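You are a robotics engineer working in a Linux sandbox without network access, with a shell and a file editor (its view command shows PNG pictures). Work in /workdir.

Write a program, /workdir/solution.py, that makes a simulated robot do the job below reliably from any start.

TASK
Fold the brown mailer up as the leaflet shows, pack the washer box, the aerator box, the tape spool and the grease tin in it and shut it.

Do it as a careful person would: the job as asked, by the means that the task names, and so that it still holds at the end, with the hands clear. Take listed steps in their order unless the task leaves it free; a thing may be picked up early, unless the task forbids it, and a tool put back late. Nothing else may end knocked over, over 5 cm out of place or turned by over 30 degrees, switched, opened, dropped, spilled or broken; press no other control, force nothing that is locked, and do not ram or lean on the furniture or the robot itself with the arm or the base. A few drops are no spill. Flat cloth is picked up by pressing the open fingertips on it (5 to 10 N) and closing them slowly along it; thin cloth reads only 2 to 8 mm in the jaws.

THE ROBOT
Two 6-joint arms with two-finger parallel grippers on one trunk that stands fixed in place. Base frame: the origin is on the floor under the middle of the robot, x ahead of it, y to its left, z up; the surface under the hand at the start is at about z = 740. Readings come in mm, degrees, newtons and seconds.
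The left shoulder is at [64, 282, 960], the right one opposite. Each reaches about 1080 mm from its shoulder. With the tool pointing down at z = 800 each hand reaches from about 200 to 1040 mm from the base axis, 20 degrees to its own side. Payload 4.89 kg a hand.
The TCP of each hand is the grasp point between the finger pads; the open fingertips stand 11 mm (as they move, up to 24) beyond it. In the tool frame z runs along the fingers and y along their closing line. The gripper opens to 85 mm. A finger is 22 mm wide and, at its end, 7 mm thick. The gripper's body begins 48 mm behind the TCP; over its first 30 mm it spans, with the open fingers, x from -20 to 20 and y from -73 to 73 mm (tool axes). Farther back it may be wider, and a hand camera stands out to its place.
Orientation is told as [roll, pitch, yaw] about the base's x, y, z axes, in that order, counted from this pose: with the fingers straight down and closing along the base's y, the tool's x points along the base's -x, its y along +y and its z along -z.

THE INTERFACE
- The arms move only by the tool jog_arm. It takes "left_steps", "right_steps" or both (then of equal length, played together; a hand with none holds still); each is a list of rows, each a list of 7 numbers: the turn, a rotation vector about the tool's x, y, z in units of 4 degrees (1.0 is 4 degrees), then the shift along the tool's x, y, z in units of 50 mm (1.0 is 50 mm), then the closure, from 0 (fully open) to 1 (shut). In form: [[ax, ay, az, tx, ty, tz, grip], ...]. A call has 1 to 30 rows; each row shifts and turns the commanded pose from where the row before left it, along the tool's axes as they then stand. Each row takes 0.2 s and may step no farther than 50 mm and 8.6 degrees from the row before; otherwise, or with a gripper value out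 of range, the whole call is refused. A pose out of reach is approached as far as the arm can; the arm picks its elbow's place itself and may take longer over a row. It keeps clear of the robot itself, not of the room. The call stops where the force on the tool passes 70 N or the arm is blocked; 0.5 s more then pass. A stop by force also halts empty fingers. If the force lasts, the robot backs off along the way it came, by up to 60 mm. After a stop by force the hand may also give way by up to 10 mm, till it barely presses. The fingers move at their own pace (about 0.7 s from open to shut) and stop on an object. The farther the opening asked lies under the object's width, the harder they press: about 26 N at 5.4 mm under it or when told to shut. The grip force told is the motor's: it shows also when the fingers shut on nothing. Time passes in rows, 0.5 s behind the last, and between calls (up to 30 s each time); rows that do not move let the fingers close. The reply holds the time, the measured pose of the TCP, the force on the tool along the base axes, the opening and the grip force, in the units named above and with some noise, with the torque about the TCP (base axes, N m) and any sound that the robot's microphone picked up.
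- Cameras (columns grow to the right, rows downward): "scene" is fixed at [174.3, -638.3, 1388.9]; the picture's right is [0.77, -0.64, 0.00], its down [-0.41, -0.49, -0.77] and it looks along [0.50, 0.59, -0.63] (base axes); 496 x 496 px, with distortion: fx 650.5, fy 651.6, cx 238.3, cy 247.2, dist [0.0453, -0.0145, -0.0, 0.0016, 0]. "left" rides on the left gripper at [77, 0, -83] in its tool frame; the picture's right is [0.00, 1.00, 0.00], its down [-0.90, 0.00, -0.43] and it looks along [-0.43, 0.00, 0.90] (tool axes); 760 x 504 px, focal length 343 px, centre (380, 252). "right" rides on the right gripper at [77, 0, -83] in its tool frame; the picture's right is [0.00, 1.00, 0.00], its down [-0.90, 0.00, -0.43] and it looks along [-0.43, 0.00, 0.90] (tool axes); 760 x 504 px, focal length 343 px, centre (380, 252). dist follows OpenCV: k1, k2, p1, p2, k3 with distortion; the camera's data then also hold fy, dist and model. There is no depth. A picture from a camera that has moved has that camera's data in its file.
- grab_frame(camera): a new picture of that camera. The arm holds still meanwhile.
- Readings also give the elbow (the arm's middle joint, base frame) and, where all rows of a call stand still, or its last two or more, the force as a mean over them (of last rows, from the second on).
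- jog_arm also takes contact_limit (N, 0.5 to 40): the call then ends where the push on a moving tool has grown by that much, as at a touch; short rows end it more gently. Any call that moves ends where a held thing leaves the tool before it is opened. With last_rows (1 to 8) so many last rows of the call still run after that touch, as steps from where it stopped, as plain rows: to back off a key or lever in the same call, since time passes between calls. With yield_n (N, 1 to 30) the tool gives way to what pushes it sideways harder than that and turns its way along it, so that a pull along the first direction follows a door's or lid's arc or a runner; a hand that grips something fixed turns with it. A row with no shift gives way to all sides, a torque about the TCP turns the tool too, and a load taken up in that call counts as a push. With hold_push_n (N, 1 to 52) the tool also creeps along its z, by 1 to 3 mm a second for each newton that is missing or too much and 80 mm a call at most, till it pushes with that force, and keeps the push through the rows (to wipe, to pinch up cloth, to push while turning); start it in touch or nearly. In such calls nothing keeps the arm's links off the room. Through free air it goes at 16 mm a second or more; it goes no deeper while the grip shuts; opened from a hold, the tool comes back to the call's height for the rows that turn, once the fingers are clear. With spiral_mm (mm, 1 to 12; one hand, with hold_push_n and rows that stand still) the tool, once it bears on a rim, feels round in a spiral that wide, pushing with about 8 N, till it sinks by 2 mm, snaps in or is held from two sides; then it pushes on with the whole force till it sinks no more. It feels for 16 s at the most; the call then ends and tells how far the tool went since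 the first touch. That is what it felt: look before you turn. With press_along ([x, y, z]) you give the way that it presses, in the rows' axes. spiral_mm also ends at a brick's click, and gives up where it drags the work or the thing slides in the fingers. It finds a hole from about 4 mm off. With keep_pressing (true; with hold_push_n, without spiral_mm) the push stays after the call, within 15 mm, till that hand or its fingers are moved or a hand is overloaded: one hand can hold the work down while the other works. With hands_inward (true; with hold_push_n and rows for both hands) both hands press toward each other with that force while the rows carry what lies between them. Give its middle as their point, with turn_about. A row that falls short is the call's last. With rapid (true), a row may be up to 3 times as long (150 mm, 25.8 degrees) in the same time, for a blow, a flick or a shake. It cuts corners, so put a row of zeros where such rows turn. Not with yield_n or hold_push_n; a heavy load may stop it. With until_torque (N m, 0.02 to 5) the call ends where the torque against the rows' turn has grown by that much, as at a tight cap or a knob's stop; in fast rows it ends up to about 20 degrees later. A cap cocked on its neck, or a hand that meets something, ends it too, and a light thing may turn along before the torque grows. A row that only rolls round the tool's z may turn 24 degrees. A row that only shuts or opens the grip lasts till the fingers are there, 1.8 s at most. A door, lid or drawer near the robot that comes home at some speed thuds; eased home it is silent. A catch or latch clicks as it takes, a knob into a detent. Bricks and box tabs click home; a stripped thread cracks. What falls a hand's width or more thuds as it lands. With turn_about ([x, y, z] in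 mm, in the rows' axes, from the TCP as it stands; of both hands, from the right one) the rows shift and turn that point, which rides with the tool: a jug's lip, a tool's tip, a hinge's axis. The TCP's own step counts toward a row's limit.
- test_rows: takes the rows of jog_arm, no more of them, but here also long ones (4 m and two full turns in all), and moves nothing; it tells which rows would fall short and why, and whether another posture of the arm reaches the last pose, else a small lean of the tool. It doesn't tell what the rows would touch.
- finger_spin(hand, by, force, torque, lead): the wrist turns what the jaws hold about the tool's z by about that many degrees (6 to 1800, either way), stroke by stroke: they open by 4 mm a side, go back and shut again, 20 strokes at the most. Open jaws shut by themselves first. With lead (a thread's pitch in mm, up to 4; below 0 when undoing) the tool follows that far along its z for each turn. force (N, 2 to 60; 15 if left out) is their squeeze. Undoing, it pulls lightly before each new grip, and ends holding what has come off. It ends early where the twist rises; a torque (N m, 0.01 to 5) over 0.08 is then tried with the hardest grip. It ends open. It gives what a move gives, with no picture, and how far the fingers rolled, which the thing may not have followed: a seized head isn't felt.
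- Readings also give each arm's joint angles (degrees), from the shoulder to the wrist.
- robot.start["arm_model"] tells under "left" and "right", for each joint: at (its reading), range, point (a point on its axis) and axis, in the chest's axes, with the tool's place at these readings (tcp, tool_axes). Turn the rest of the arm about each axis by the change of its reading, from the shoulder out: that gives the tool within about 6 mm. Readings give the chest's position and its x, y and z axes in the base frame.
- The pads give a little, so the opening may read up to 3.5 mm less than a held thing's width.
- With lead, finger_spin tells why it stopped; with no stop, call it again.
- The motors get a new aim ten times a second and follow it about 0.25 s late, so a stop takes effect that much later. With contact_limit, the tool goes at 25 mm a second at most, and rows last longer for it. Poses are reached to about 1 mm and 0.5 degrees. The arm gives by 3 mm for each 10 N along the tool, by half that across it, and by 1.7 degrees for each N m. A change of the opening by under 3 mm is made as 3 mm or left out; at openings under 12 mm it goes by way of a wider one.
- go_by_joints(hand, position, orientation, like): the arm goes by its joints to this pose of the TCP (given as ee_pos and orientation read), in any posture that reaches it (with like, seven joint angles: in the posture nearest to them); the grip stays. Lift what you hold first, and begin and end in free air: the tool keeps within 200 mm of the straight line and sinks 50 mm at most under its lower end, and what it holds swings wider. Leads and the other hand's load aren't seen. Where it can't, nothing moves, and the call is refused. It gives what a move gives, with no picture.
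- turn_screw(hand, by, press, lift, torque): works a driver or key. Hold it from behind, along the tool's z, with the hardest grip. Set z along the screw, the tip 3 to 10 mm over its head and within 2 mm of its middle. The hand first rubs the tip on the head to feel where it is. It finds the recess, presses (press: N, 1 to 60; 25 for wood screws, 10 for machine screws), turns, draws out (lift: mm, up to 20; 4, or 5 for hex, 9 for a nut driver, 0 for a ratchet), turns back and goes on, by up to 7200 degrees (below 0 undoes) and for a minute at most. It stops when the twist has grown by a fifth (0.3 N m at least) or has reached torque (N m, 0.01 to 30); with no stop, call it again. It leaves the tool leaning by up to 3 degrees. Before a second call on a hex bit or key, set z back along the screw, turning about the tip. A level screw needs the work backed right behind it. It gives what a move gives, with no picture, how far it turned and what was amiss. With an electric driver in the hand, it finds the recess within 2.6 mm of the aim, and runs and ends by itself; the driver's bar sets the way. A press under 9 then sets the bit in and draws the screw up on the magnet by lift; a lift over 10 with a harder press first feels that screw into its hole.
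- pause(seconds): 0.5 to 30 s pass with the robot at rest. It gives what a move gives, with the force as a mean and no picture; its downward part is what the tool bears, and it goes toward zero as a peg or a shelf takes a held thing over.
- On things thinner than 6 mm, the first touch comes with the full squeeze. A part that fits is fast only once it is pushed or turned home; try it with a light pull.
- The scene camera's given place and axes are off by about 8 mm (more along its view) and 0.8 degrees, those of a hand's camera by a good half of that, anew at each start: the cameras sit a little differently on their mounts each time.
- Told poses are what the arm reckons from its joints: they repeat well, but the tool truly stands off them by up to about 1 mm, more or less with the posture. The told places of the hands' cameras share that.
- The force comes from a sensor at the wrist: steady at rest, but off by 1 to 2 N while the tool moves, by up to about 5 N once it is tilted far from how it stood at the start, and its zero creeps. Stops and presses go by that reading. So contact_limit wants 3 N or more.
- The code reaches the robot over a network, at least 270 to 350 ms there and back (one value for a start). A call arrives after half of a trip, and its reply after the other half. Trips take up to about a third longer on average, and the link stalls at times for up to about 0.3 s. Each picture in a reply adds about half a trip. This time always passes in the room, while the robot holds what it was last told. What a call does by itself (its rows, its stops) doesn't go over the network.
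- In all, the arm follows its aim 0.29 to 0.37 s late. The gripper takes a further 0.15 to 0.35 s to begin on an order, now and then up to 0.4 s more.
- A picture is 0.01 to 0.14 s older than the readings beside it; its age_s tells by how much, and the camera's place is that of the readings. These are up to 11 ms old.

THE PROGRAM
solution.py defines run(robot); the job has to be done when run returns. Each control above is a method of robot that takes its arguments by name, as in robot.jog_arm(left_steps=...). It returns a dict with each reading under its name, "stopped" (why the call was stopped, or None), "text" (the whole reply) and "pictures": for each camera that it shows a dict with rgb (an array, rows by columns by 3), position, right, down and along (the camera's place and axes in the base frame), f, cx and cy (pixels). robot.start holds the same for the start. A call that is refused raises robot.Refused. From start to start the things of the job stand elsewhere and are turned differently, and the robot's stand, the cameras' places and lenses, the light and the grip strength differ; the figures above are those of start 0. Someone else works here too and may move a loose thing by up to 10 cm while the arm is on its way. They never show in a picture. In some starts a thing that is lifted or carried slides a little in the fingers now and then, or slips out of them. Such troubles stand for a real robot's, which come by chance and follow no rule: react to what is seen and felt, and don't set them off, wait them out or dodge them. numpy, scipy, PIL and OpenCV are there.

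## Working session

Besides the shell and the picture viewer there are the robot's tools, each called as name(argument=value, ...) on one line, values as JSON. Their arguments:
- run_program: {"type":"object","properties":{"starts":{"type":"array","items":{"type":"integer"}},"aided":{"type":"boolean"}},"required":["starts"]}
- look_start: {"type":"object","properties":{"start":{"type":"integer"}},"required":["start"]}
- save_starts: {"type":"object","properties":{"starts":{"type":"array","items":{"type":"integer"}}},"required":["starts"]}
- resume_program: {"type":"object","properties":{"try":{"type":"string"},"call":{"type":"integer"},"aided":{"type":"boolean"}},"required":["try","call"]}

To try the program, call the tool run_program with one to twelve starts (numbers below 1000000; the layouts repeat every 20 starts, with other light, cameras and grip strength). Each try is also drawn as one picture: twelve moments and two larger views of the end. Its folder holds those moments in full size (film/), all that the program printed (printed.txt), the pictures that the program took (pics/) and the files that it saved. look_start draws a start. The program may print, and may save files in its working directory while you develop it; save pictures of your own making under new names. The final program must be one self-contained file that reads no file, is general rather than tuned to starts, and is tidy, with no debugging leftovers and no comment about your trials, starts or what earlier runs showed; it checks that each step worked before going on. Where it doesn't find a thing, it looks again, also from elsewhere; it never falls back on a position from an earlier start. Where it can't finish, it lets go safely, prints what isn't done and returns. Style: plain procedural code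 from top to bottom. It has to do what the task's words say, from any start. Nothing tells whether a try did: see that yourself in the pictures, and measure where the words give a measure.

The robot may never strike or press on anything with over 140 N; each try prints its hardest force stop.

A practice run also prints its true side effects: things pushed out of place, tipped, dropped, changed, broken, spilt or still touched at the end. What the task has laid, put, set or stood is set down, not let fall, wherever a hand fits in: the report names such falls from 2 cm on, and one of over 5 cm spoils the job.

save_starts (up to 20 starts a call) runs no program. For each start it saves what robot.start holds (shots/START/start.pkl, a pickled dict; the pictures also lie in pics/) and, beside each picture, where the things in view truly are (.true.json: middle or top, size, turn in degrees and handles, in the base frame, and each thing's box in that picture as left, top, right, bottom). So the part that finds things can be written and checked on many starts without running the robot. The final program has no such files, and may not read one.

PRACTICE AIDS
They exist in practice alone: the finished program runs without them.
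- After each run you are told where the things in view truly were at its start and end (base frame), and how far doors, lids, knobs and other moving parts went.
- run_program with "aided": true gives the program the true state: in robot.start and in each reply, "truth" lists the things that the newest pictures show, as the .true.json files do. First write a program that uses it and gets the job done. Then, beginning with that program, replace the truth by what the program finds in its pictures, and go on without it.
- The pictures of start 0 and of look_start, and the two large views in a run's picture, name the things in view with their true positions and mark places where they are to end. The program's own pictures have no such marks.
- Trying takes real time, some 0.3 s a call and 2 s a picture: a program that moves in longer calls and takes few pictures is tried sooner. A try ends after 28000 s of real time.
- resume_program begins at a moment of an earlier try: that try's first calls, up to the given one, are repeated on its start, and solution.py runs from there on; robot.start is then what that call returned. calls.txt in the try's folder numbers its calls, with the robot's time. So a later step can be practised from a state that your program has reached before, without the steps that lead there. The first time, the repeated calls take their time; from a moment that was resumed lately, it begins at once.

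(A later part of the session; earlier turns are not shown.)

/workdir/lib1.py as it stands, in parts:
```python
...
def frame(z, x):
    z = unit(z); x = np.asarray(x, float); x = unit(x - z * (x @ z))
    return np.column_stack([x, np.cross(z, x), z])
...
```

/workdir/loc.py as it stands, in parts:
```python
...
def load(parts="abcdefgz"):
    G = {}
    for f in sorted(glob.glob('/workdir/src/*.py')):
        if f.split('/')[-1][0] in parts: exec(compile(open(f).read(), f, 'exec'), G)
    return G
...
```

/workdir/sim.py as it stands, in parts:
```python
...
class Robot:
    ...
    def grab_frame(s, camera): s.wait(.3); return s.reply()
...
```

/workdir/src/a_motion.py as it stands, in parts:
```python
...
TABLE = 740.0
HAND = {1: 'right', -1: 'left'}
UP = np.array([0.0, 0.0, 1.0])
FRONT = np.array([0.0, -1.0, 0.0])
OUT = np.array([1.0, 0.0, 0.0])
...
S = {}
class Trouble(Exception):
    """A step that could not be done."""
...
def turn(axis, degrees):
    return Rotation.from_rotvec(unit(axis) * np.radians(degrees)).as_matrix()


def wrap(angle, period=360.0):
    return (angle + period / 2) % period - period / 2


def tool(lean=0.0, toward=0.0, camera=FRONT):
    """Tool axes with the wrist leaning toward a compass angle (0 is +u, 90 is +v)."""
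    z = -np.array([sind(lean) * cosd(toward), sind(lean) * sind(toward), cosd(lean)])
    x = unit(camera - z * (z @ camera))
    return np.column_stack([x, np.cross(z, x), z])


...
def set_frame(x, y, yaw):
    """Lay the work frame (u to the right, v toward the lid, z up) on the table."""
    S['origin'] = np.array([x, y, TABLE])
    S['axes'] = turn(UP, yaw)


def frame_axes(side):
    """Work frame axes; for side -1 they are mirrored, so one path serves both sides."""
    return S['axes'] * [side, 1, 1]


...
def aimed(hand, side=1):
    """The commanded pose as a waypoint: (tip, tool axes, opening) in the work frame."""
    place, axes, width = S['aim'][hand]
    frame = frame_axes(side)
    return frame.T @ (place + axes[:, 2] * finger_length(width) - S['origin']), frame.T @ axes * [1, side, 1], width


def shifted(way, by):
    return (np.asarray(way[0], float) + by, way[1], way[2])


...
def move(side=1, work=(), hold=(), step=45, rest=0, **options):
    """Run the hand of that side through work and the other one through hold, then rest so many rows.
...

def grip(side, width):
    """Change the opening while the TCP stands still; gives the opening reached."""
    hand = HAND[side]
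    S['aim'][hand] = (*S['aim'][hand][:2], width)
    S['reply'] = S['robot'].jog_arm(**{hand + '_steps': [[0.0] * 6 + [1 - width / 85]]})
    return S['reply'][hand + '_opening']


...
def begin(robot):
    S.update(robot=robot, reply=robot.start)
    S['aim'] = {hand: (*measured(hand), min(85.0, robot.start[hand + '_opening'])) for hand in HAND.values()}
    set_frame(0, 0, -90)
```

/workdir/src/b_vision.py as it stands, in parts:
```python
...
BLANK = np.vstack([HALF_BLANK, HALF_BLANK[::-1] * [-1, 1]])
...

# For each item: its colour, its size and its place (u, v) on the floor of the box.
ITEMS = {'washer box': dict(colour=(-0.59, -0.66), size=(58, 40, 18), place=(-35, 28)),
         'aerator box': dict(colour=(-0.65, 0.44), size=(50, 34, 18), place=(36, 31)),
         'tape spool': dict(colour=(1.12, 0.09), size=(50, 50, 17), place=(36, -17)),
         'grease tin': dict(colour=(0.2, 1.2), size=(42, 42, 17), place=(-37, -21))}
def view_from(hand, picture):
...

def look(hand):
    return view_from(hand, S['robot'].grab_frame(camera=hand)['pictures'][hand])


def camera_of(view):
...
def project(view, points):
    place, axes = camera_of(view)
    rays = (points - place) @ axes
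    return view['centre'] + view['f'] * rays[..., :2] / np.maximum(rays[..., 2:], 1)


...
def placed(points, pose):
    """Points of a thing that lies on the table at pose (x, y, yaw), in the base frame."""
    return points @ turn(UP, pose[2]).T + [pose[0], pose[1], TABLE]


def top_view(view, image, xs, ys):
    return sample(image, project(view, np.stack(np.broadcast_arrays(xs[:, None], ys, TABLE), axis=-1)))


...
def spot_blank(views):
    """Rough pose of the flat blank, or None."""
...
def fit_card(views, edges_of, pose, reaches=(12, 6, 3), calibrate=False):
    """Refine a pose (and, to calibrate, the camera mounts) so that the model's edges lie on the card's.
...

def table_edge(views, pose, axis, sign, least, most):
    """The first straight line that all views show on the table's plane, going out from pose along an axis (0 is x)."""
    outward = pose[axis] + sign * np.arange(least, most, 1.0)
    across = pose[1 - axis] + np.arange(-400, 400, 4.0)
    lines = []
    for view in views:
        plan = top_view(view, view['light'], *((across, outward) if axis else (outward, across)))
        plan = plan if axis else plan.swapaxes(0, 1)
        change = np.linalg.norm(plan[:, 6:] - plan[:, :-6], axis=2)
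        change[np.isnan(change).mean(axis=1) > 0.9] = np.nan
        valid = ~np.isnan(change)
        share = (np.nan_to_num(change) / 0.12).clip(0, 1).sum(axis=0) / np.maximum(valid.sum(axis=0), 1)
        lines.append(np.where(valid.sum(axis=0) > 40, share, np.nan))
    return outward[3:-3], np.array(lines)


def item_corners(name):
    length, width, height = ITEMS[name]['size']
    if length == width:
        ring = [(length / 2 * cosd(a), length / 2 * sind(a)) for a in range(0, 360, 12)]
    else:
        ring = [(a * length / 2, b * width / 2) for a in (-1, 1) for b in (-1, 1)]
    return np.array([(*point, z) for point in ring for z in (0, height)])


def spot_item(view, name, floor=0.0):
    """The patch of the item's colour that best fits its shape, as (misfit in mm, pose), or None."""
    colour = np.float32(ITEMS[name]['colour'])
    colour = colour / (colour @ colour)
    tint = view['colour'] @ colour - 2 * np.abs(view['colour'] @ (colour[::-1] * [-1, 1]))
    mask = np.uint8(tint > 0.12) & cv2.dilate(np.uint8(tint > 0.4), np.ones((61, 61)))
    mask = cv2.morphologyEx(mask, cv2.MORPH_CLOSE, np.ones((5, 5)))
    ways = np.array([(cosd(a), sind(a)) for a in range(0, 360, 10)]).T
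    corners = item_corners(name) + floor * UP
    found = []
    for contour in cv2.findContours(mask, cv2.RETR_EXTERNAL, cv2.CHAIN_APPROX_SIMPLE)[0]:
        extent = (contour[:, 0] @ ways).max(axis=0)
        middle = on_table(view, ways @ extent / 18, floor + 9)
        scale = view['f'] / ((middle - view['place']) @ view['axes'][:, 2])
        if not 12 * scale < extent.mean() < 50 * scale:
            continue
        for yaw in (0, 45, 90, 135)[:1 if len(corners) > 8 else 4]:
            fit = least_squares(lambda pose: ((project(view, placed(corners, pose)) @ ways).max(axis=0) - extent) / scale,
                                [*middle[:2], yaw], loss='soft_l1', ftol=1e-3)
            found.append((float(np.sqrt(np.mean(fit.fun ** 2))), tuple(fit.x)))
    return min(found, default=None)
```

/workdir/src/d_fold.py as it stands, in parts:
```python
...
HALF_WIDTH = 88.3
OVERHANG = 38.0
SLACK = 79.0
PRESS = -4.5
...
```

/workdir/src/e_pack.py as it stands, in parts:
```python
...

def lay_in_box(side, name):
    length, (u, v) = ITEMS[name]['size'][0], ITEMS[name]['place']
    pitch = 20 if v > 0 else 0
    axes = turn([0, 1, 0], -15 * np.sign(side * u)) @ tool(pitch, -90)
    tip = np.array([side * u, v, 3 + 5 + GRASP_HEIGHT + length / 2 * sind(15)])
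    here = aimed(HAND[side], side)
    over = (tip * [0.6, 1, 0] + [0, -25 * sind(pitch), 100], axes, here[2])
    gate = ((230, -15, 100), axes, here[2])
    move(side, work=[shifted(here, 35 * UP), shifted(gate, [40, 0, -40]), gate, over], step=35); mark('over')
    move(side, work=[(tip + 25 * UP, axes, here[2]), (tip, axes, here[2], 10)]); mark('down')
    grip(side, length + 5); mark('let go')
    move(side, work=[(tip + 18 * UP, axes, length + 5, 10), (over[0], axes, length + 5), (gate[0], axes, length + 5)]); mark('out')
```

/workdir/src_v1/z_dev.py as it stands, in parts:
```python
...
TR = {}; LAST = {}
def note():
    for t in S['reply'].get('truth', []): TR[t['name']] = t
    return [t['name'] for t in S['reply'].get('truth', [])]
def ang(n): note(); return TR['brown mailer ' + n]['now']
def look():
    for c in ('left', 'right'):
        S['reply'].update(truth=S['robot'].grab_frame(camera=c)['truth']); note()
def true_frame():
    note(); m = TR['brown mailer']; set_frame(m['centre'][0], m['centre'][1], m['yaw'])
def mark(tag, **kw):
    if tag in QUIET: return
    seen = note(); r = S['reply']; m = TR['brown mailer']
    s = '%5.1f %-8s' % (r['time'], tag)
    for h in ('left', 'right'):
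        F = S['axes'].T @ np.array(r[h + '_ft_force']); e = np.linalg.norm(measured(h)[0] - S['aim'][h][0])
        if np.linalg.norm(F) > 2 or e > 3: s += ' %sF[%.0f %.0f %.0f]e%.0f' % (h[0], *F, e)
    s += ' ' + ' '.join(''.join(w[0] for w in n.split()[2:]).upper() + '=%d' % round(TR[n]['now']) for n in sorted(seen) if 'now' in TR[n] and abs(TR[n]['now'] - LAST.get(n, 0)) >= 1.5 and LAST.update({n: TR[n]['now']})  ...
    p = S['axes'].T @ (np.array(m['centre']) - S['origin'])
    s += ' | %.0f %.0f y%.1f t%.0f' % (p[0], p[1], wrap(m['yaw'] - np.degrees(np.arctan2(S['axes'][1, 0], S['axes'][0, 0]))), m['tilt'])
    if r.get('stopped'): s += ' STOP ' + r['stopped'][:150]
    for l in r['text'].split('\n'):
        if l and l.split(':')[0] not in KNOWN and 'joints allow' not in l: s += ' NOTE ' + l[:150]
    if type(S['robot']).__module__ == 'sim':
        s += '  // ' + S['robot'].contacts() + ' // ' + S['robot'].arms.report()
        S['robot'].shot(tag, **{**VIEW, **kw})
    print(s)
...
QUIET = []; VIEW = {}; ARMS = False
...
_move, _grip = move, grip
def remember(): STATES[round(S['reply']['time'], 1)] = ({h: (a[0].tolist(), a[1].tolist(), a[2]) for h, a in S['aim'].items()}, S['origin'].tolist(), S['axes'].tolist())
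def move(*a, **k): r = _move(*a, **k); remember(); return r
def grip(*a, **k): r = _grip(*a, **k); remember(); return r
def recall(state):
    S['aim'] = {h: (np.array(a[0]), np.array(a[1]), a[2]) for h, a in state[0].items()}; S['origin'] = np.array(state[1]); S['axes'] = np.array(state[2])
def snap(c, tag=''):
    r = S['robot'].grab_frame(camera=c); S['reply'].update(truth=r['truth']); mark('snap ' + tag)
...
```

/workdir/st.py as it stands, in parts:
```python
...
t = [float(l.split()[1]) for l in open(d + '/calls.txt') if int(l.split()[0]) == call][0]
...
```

View /workdir/v/a.png

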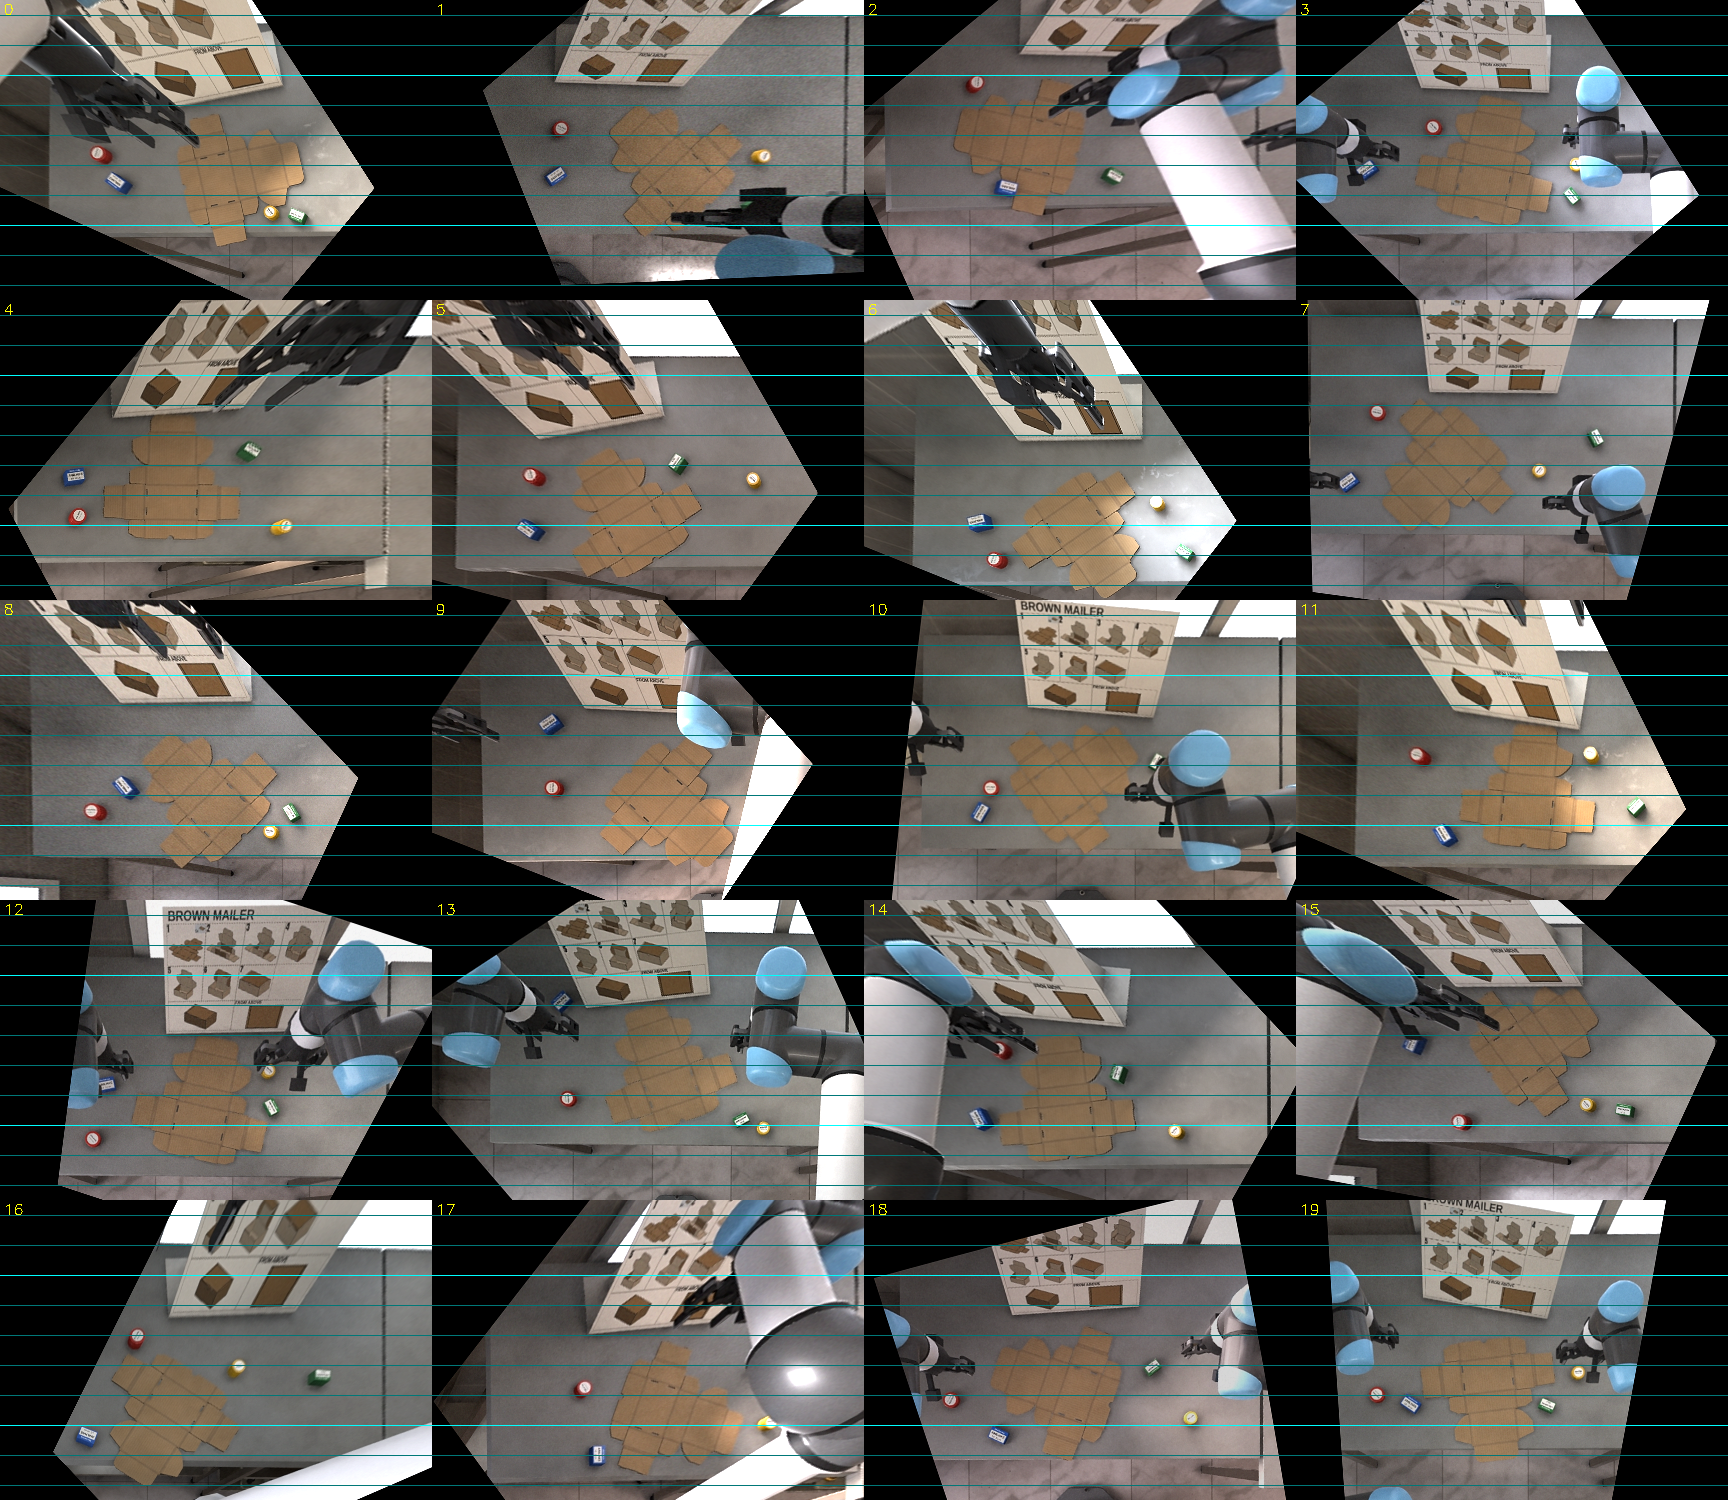

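```bash
cd /workdir && python3 - <<'E'
s=open('src/b_vision.py').read()
a=s.index('def table_edge'); b=s.index('def item_corners')
s=s[:a]+'''def table_edge(views, pose):
    """The x of the table's near edge: the straight line that all views show at one place on the table's plane."""
    xs, ys = np.arange(max(220, pose[0] - 380), pose[0] - 40), pose[1] + np.arange(-450, 450, 4.0)
    lines = []
    for view in views:
        plan = top_view(view, view['light'], xs, ys)
        change = (np.linalg.norm(plan[6:] - plan[:-6], axis=2) / 0.12).clip(0, 1)
        count = np.sum(~np.isnan(change), axis=1)
        line = np.nansum(change, axis=1) / np.maximum(count, 1)
        lines.append(np.where((count[:-9] > 50) & (count[9:] > 50), line[:-9] - line[9:], np.nan))
    count = np.sum(~np.isnan(lines), axis=0)
    score = np.where(count >= 3, np.nansum(lines, axis=0) / (count + 1), 0)
    best = np.flatnonzero((score > 0.7 * score.max()) & (score > 0.12))
    return float(xs[best[best > best[-1] - 8] + 3].mean()) if len(best) else None


'''+s[b:]
a=s.index("        for yaw in (0, 45, 90, 135)"); 
s=s[:a]+'''        for yaw in (0, 45, 90, 135)[:1 if len(corners) > 8 else 4]:
            def misfit(pose):
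                gaps = ((project(view, placed(corners, pose)) @ ways).max(axis=0) - extent) / scale
                return gaps - np.clip(gaps.mean(), -2, 1)

            fit = least_squares(misfit, [*middle[:2], yaw], loss='soft_l1', ftol=1e-3)
            found.append((float(np.sqrt(np.mean(fit.fun ** 2))), tuple(fit.x)))
    return min(found, default=None)
'''
open('src/b_vision.py','w').write(s)
s=open('src/a_motion.py').read()
s=s.replace('''def grip(side, width):''','''def travel(side, way, height=0, rest=0):
    """Go to a waypoint: up, across at that height or more, and down."""
    here = aimed(HAND[side], side)
    top = max(here[0][2], way[0][2], height)
    return move(side, work=[shifted(here, (top - here[0][2]) * UP), shifted(way, (top - way[0][2]) * UP), way], rest=rest)


def grip(side, width):''')
s=s.replace("    set_frame(0, 0, -90)","    S.update(mounts=dict(left=np.zeros(6), right=np.zeros(6)), items={})\n    set_frame(0, 0, -90)")
s=s.replace('''def frame_axes(side):''','''def frame_pose():
    return np.array([*S['origin'][:2], np.degrees(np.arctan2(S['axes'][1, 0], S['axes'][0, 0]))])


def in_frame(x, y, height=0.0, side=1):
    """A point over the table in the work frame."""
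    return frame_axes(side).T @ ([x, y, TABLE + height] - S['origin'])


def frame_axes(side):''')
open('src/a_motion.py','w').write(s)
E
cat > src/c_place.py <<'E'

# ------------------------------------------------------------ looking round

def over(side, x, y, height, yaw=0):
    """Waypoint with the open hand pointing down over a spot, drawn in toward the shoulder if that is too far."""
    shoulder, reach = np.array([64, -282 * side]), np.sqrt(790 ** 2 - (height + 22) ** 2)
    spot = shoulder + ([x, y] - shoulder) * min(1, reach / np.linalg.norm([x, y] - shoulder))
    return (in_frame(*spot, height, side), turn(UP, yaw - side * (frame_pose()[2] + 90)) @ tool(), 85)


def look_from(side, x, y, height, yaw=0):
    travel(side, over(side, x, y, height, yaw), rest=2)
    return look(HAND[side])


def stand_by(side):
    travel(side, over(side, 520, -400 * side, 280))


def look_with_both(x, y, apart, height=310):
    right, left = (over(1, x, y - apart, height), over(-1, x, y + apart, height))
    move(work=[shifted(aimed('right'), max(0, 150 - aimed('right')[0][2]) * UP), right],
         hold=[shifted(aimed('left'), max(0, 150 - aimed('left')[0][2]) * UP), (left[0] * [-1, 1, 1], *right[1:])], rest=2)
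    return [look(hand) for hand in HAND.values()]


def survey():
    """Find the blank, learn from it how the hand cameras sit, then find the table's edge and the items."""
    views = []
    for x, apart in ((480, 300), (700, 300), (600, 150), (400, 150)):
        views += look_with_both(x, 0, apart)
        pose = spot_blank(views)
        if pose is not None and len(views) > 2:
            break
    else:
        raise Trouble('the mailer is not to be seen')
    x, y, _ = placed(np.array([0, 60, 0]), pose)
    close = []
    for side in HAND:
        stand_by(-side)
        close += [look_from(side, x - 150, y - 50 * side, 330), look_from(side, x, y - 40 * side, 280, 60),
                  look_from(side, x - 20, y - 90 * side, 210, -60)]
    stand_by(-1)
    pose = spot_blank(close)
    if pose is None:
        raise Trouble('the mailer is not to be seen')
    pose, share = fit_card(close, blank_edges, pose, (16, 10, 6, 3), calibrate=True); mark('calibrated %.2f %s' % (share, np.round(list(S['mounts'].values()), 1).tolist()), blank=pose)
    if share < 0.5:
        raise Trouble('the mailer does not have the expected outline')
    S['edge'] = table_edge(views + close, pose)
    if S['edge'] is None:
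        S['edge'] = table_edge(look_with_both(pose[0] - 200, 0, 250) + look_with_both(pose[0] - 140, 0, 330, 240), pose)
    if S['edge'] is None:
        raise Trouble("the table's edge is not to be seen")
    mark('edge %.1f' % S['edge'])
    for name in ITEMS:
        if not note_item(name, views + close):
            search_item(name)
    return pose


def note_item(name, views, worst=2.2):
    """Keep the item's pose if one of the views shows it well."""
    found = [fit for fit in (spot_item(view, name) for view in views) if fit and S['edge'] - 10 < fit[1][0] < S['edge'] + 520]
    if not found or min(found)[0] > worst:
        return False
    S['items'][name] = np.array(min(found)[1]); mark('saw %.1f' % min(found)[0], item=name)
    return True


def search_item(name):
    """Look for an item from one place after another, first on the side where it was."""
    first = -1 if S['items'].get(name, (0, 0))[1] > 0 else 1
    views = []
    for side in (first, -first):
        stand_by(-side)
        for ahead, aside in ((120, 380), (320, 380), (300, 170), (60, 170), (200, 520)):
            views.append(look_from(side, S['edge'] + ahead, -aside * side, 290))
            if note_item(name, views[-1:]):
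                return
    if not note_item(name, views, 8):
        raise Trouble('the %s is not to be seen' % name)


# ------------------------------------------------------------ moving items

GRASP_HEIGHT = 7.0


def gap_to(outline, point):
    """Distance of a point from a convex or concave outline; below 0 inside."""
    return -cv2.pointPolygonTest(np.float32(outline[:, :2]), (float(point[0]), float(point[1])), True)


def others_than(name):
    return [cv2.convexHull(np.float32(placed(item_corners(other), pose)[:, :2]))[:, 0] for other, pose in S['items'].items() if other != name]


def best_grasp(name, lengthwise):
    """The closing line (its yaw from the item's length) that leaves the fingers most room, the width along it and that room."""
    x, y, yaw = S['items'][name]
    length, width, _ = ITEMS[name]['size']
    if length == width:
        grasps = [(a - 90 - yaw, length) for a in range(-60, 91, 30)]
    else:
        grasps = [(0, length), (90, width)][:1 if lengthwise else 2]
    found = []
    for angle, size in grasps:
        pads = placed(np.array([(a * (size / 2 + 12), b * 8, 0) for a in (-1, 1) for b in (-1, 1)]), (x, y, yaw + angle))
        room = min([12] + [gap_to(other, pad) - 4 for other in others_than(name) for pad in pads])
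        found.append((room - abs(wrap(yaw + angle + 90, 180)) / 50 - 3 * (size < length), angle, size, room))
    return max(found)[1:]


def holding(side, size):
    return abs(S['reply'][HAND[side] + '_opening'] - size + 1) < 4.5


def pick_up(name, pitch=0, lengthwise=False):
    """Look at an item from close by, take it and lift it a little.

    Gives the side of the hand, the closing line's yaw from the item's length and the width held, or None.
    """
    def at(height, opening):
        x, y, yaw = S['items'][name]
        return (in_frame(x, y, height, side), turn(UP, wrap(side * (yaw + angle - frame_pose()[2]), 180)) @ tool(pitch, -90), opening)

    before = S['items'][name]
    side = -1 if before[1] > 0 else 1
    angle, size, _ = best_grasp(name, lengthwise)
    if not travel(side, at(80, 85), rest=2):
        return None
    if not note_item(name, [look(HAND[side])], 3.5):
        search_item(name)
        return None
    if np.linalg.norm((S['items'][name] - before)[:2]) > 15:
        return None
    angle, size, _ = best_grasp(name, lengthwise)
    move(side, work=[at(70, 85), at(28, size + 16)])
    if move(side, work=[at(GRASP_HEIGHT, size + 16)], step=6, contact_limit=8):
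        move(side, work=[at(GRASP_HEIGHT, size + 4)], rest=1)
        grip(side, size - 8); mark('gripped %.1f' % S['reply'][HAND[side] + '_opening'])
        if holding(side, size):
            move(side, work=[shifted(aimed(HAND[side], side), 30 * UP)], step=15)
        if holding(side, size):
            return side, angle, size
    grip(side, min(85, size + 20))
    travel(side, at(80, 85)); mark('missed')
    return None


def free_spot(name, outlines):
    """A spot at the side of the table, clear of the work, the other items and those outlines."""
    x, y, _ = S['items'][name]
    spots = [(a, b * np.sign(y)) for a in np.arange(max(460, S['edge'] + 60), min(850, S['edge'] + 380), 15) for b in (410, 440)]
    return max(spots, key=lambda spot: 20 * min([75] + [gap_to(other, spot) for other in others_than(name) + outlines])
               - abs(spot[0] - 600) - 0.3 * abs(spot[0] - x) - abs(spot[1]))


def set_aside(name, outlines=()):
    """Stand an item at the side of the table with its length across the robot."""
    for _ in range(6):
        held = pick_up(name)
        if not held:
            continue
        side, angle, size = held
        x, y = free_spot(name, list(outlines))
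        tip, axes, width = aimed(HAND[side], side)
        now = np.degrees(np.arctan2(axes[0, 0], -axes[1, 0]))
        yaw = now if ITEMS[name]['size'][0] == ITEMS[name]['size'][1] else angle * np.sign(now)
        way = (in_frame(x, y, GRASP_HEIGHT, side), turn(UP, yaw) @ tool(), width)
        move(side, work=[shifted(way, 30 * UP)], step=30)
        carried = holding(side, size)
        if carried:
            move(side, work=[way], step=6, contact_limit=8)
        grip(side, size + 14)
        move(side, work=[shifted(aimed(HAND[side], side), 30 * UP), (*shifted(way, 80 * UP)[:2], 85)], rest=2); mark('set aside')
        if not note_item(name, [look(HAND[side])], 3.5):
            search_item(name)
        if np.linalg.norm(S['items'][name][:2] - [x, y]) < 25:
            return
    raise Trouble('the %s could not be set aside' % name)


# ------------------------------------------------------- placing the blank

OVERHANG = 38.0


def lane(yaw):
    """The pose in which the blank, at that yaw, lies in front of the robot between the table's edge and the leaflet."""
    outline = BLANK @ turn(UP, yaw)[:2, :2].T
    low, high = outline.min(axis=0), outline.max(axis=0)
    return np.array([S['edge'] + min(-15 - low[0], 405 - high[0]), -(low[1] + high[1]) / 2, yaw])


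def clear_the_way(pose):
    """Set aside what lies in the room that the blank and the hands need; tells whether there was any."""
    flat = np.column_stack([BLANK, 0 * BLANK[:, 0]])
    outlines = [placed(flat, pose + (lane(pose[2]) - pose) * part) for part in (0, 0.3, 0.6, 1)]
    waiting = [name for name, item in S['items'].items() if abs(item[1]) < 375 or min(gap_to(o, item) for o in outlines) < 45]
    for name in sorted(waiting, key=lambda name: (-best_grasp(name, False)[2], -abs(S['items'][name][1]))):
        set_aside(name, outlines)
        if abs(S['items'][name][1]) < 375:
            raise Trouble('the %s is in the way' % name)
    return bool(waiting)


def find_blank(near):
    x, y, _ = placed(np.array([0, 60, 0]), near)
    views = []
    for ahead, apart in ((-30, 140), (80, 230), (-130, 230)):
        views += look_with_both(x + ahead, np.clip(y, -100, 100), apart, 280)
        pose = spot_blank(views)
        if pose is not None:
            pose, share = fit_card(views, blank_edges, pose); mark('blank %.2f' % share, blank=pose)
            if share > 0.5:
                for name in ITEMS:
                    note_item(name, views, 1.5)
                return pose
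    raise Trouble('the flat mailer is not to be seen')


def slide_blank(route, corners):
    """Set a fingertip in two of the corners between ears and side walls and lead the blank along the route.

    Poses are (x, y, yaw); a corner is given by the signs of its u and v.
    """
    set_frame(0, 0, 0)
    route = np.array(route)
    middle = turn(UP, (route[0, 2] + route[-1, 2]) / 2)
    camera = min((OUT, -OUT, FRONT, -FRONT), key=lambda c: (middle @ c)[0])
    reach = np.array([138.5, 59, 0]) + ([11, 7, 0] if camera[0] else [7, 11, 0])
    corners = sorted((np.array([*c, 0]) for c in corners), key=lambda c: (middle @ (c * reach))[1])

    def at(corner, pose, slack, height):
        axes = turn(UP, pose[2])
        return ([pose[0], pose[1], height] + axes @ ((reach + slack) * corner), axes @ tool(camera=camera), 0)

    right, left = ([at(c, route[0], 7, 150), at(c, route[0], 7, 70)] for c in corners)
    move(work=right, hold=left, rest=2)
    pose, share = fit_card([look(hand) for hand in HAND.values()], blank_edges, route[0]); mark('hover %.2f' % share, blank=pose)
    if share > 0.4 and np.abs(pose - route[0]).max() < 4:
        right, left = ([at(c, route[0], 7, 8), (*at(c, route[0], 7, -1), 5), (*at(c, route[0], 0.3, -1), 4)] for c in corners)
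        move(work=right, hold=left)
        run = np.r_[0, np.cumsum(np.linalg.norm(np.diff(route, axis=0) * [1, 1, 2.9], axis=1))]
        count = int(run[-1] / 14) + 5
        ease = np.cumsum([min(k + 1, count - k, 5) for k in range(count)])
        poses = np.column_stack([np.interp(ease / ease[-1] * run[-1], run, column) for column in route.T])
        right, left = ([at(c, pose, 0.3, -1) for pose in poses] for c in corners)
        done = move(work=right, hold=left); mark('slid')
        if done:
            right, left = ([at(c, route[-1], 4, 0), at(c, route[-1], 6, 70)] for c in corners)
            move(work=right, hold=left)
    move(work=[shifted(aimed('right'), 80 * UP)], hold=[shifted(aimed('left'), 80 * UP)])
    set_frame(0, 0, -90)


def place_blank(pose):
    """Bring the blank square to the table's edge, lid away from the robot, with its front wall jutting out."""
    goal = np.array([S['edge'] + 119.5 - OVERHANG, 0, -90])
    for _ in range(9):
        if clear_the_way(pose):
            pose = find_blank(pose)
        askew = wrap(pose[2] - goal[2])
        pose[2] = goal[2] + askew
        if abs(pose[0] - goal[0]) < 3 and abs(pose[1]) < 15 and abs(askew) < 1.5:
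            return set_frame(*pose)
        if 0 < pose[0] - goal[0] < 60 and abs(pose[1]) < 15 and abs(askew) < 4:
            route, corners = [pose, goal], ((1, 1), (-1, 1))
        else:
            stages = []
            for sign in (1, -1):
                line = wrap(askew + 23.6 * sign, 180)
                left = askew + np.clip(line - askew, -70, 70) - line
                stages.append((abs(line) > 72, round(abs(left)), max(abs(line), 23.6), left, sign))
            *_, left, sign = min(stages)
            route = [pose] + [lane(goal[2] + a) for a in np.linspace(askew, left, 2 + int(abs(askew - left) / 8))]
            corners = ((1, sign), (-1, -sign))
        slide_blank(route, corners)
        pose = find_blank(route[-1])
    raise Trouble('the mailer could not be brought to the edge of the table')
E
python3 - <<'E'
s=open('/workdir/src/d_fold.py').read().replace("OVERHANG = 38.0\n",""); open('/workdir/src/d_fold.py','w').write(s)
s=open('/workdir/src/e_pack.py').read(); a=s.index('# For each item'); b=s.index('def lay_in_box'); open('/workdir/src/e_pack.py','w').write(s[:a]+s[b:])
s=open('/workdir/src/z_dev.py').read()
s=s.replace("""def look():
    for c in ('left', 'right'):
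        S['reply'].update(truth=S['robot'].grab_frame(camera=c)['truth']); note()
""","""def look(hand):
    r = S['robot'].grab_frame(camera=hand); S['reply'].update(truth=r.get('truth', [])); note()
    return view_from(hand, r['pictures'][hand])
""")
s=s.replace("""def mark(tag, **kw):
    if tag in QUIET: return
""","""def mark(tag, blank=None, item=None, **kw):
    if tag in QUIET: return
    if item or blank is not None:
        note(); t = TR.get(item or 'brown mailer'); p = S['items'][item] if item else blank
        e = [p[0] - t['centre'][0], p[1] - t['centre'][1], wrap(p[2] - t['yaw'], 180 if item else 360) * (not item or 'box' in item)] if t else [0] * 3
        return print('%5.1f %s %s (%.0f %.0f %.0f) err %.0f %.0f %.1f' % (S['reply']['time'], tag, (item or '')[:4], *p, *e))
""")
s=s.replace("r = _move(*a, **k); remember(); return r","""
    r = _move(*a, **k); remember()
    if not r and 'contact_limit' not in k: print('%5.1f MOVE ENDED' % S['reply']['time'], S['reply']['stopped'], [l[:260] for l in S['reply']['text'].split('\\n') if 'reach' in l])
    return r""")
s=s.replace("S['origin'].tolist(), S['axes'].tolist())","S['origin'].tolist(), S['axes'].tolist(), {k: v.tolist() for k, v in S['mounts'].items()}, {k: v.tolist() for k, v in S['items'].items()}, S.get('edge'))")
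s=s.replace("S['axes'] = np.array(state[2])","S['axes'] = np.array(state[2])\n    S['mounts'] = {k: np.array(v) for k, v in state[3].items()}; S['items'] = {k: np.array(v) for k, v in state[4].items()}; S['edge'] = state[5]")
open('/workdir/src/z_dev.py','w').write(s)
E
cat > vis6.py <<'E'
import numpy as np, json, glob, tools, loc
G=loc.load('ab'); S=G['S']
for d in sorted(glob.glob('runs/027_*')):
    fs=sorted(glob.glob(d+'/pics/*t.png'))[2:]
    V=[G['view_from'](f.split('_')[-1][:-4],tools.load(f)) for f in fs]
    S['mounts']=dict(left=np.zeros(6),right=np.zeros(6))
    q,sh=G['fit_card'](V,G['blank_edges'],G['spot_blank'](V[:4]),(16,10,6,3),True)
    print(d,G['table_edge'](V,q),G['table_edge'](V[:4],q),G['table_edge'](V[4:],q),[round(min([9]+[r[0] for r in (G['spot_item'](v,n) for v in V) if r]),1) for n in G['ITEMS']])
E
python3 vis6.py; cat > r6.py <<'E'
def main():
    place_blank(survey()); mark('placed')
E
sh mk.sh r6.py; python3 -m pyflakes solution.py 2>/dev/null | head
```

```text
runs/027_start20 480.7538637163321 480.7538637163321 480.7538637163321 [0.8, 0.3, 0.6, 0.3]
runs/027_start22 530.5183025943765 531.0183025943765 530.5183025943765 [0.5, 0.4, 9, 0.4]
runs/027_start26 330.5 330.5 330.0 [0.7, 0.4, 0.3, 0.3]
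runs/027_start27 482.13910318918386 482.13910318918386 482.13910318918386 [0.6, 0.6, 0.5, 0.4]
runs/027_start29 381.0 381.0 381.5 [0.7, 0.6, 0.4, 0.3]
runs/027_start30 430.8418961570733 430.3418961570733 430.3418961570733 [0.5, 0.5, 0.3, 0.4]
runs/027_start37 331.5 331.5 332.0 [0.6, 0.3, 0.4, 0.3]
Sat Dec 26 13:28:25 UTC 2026
```

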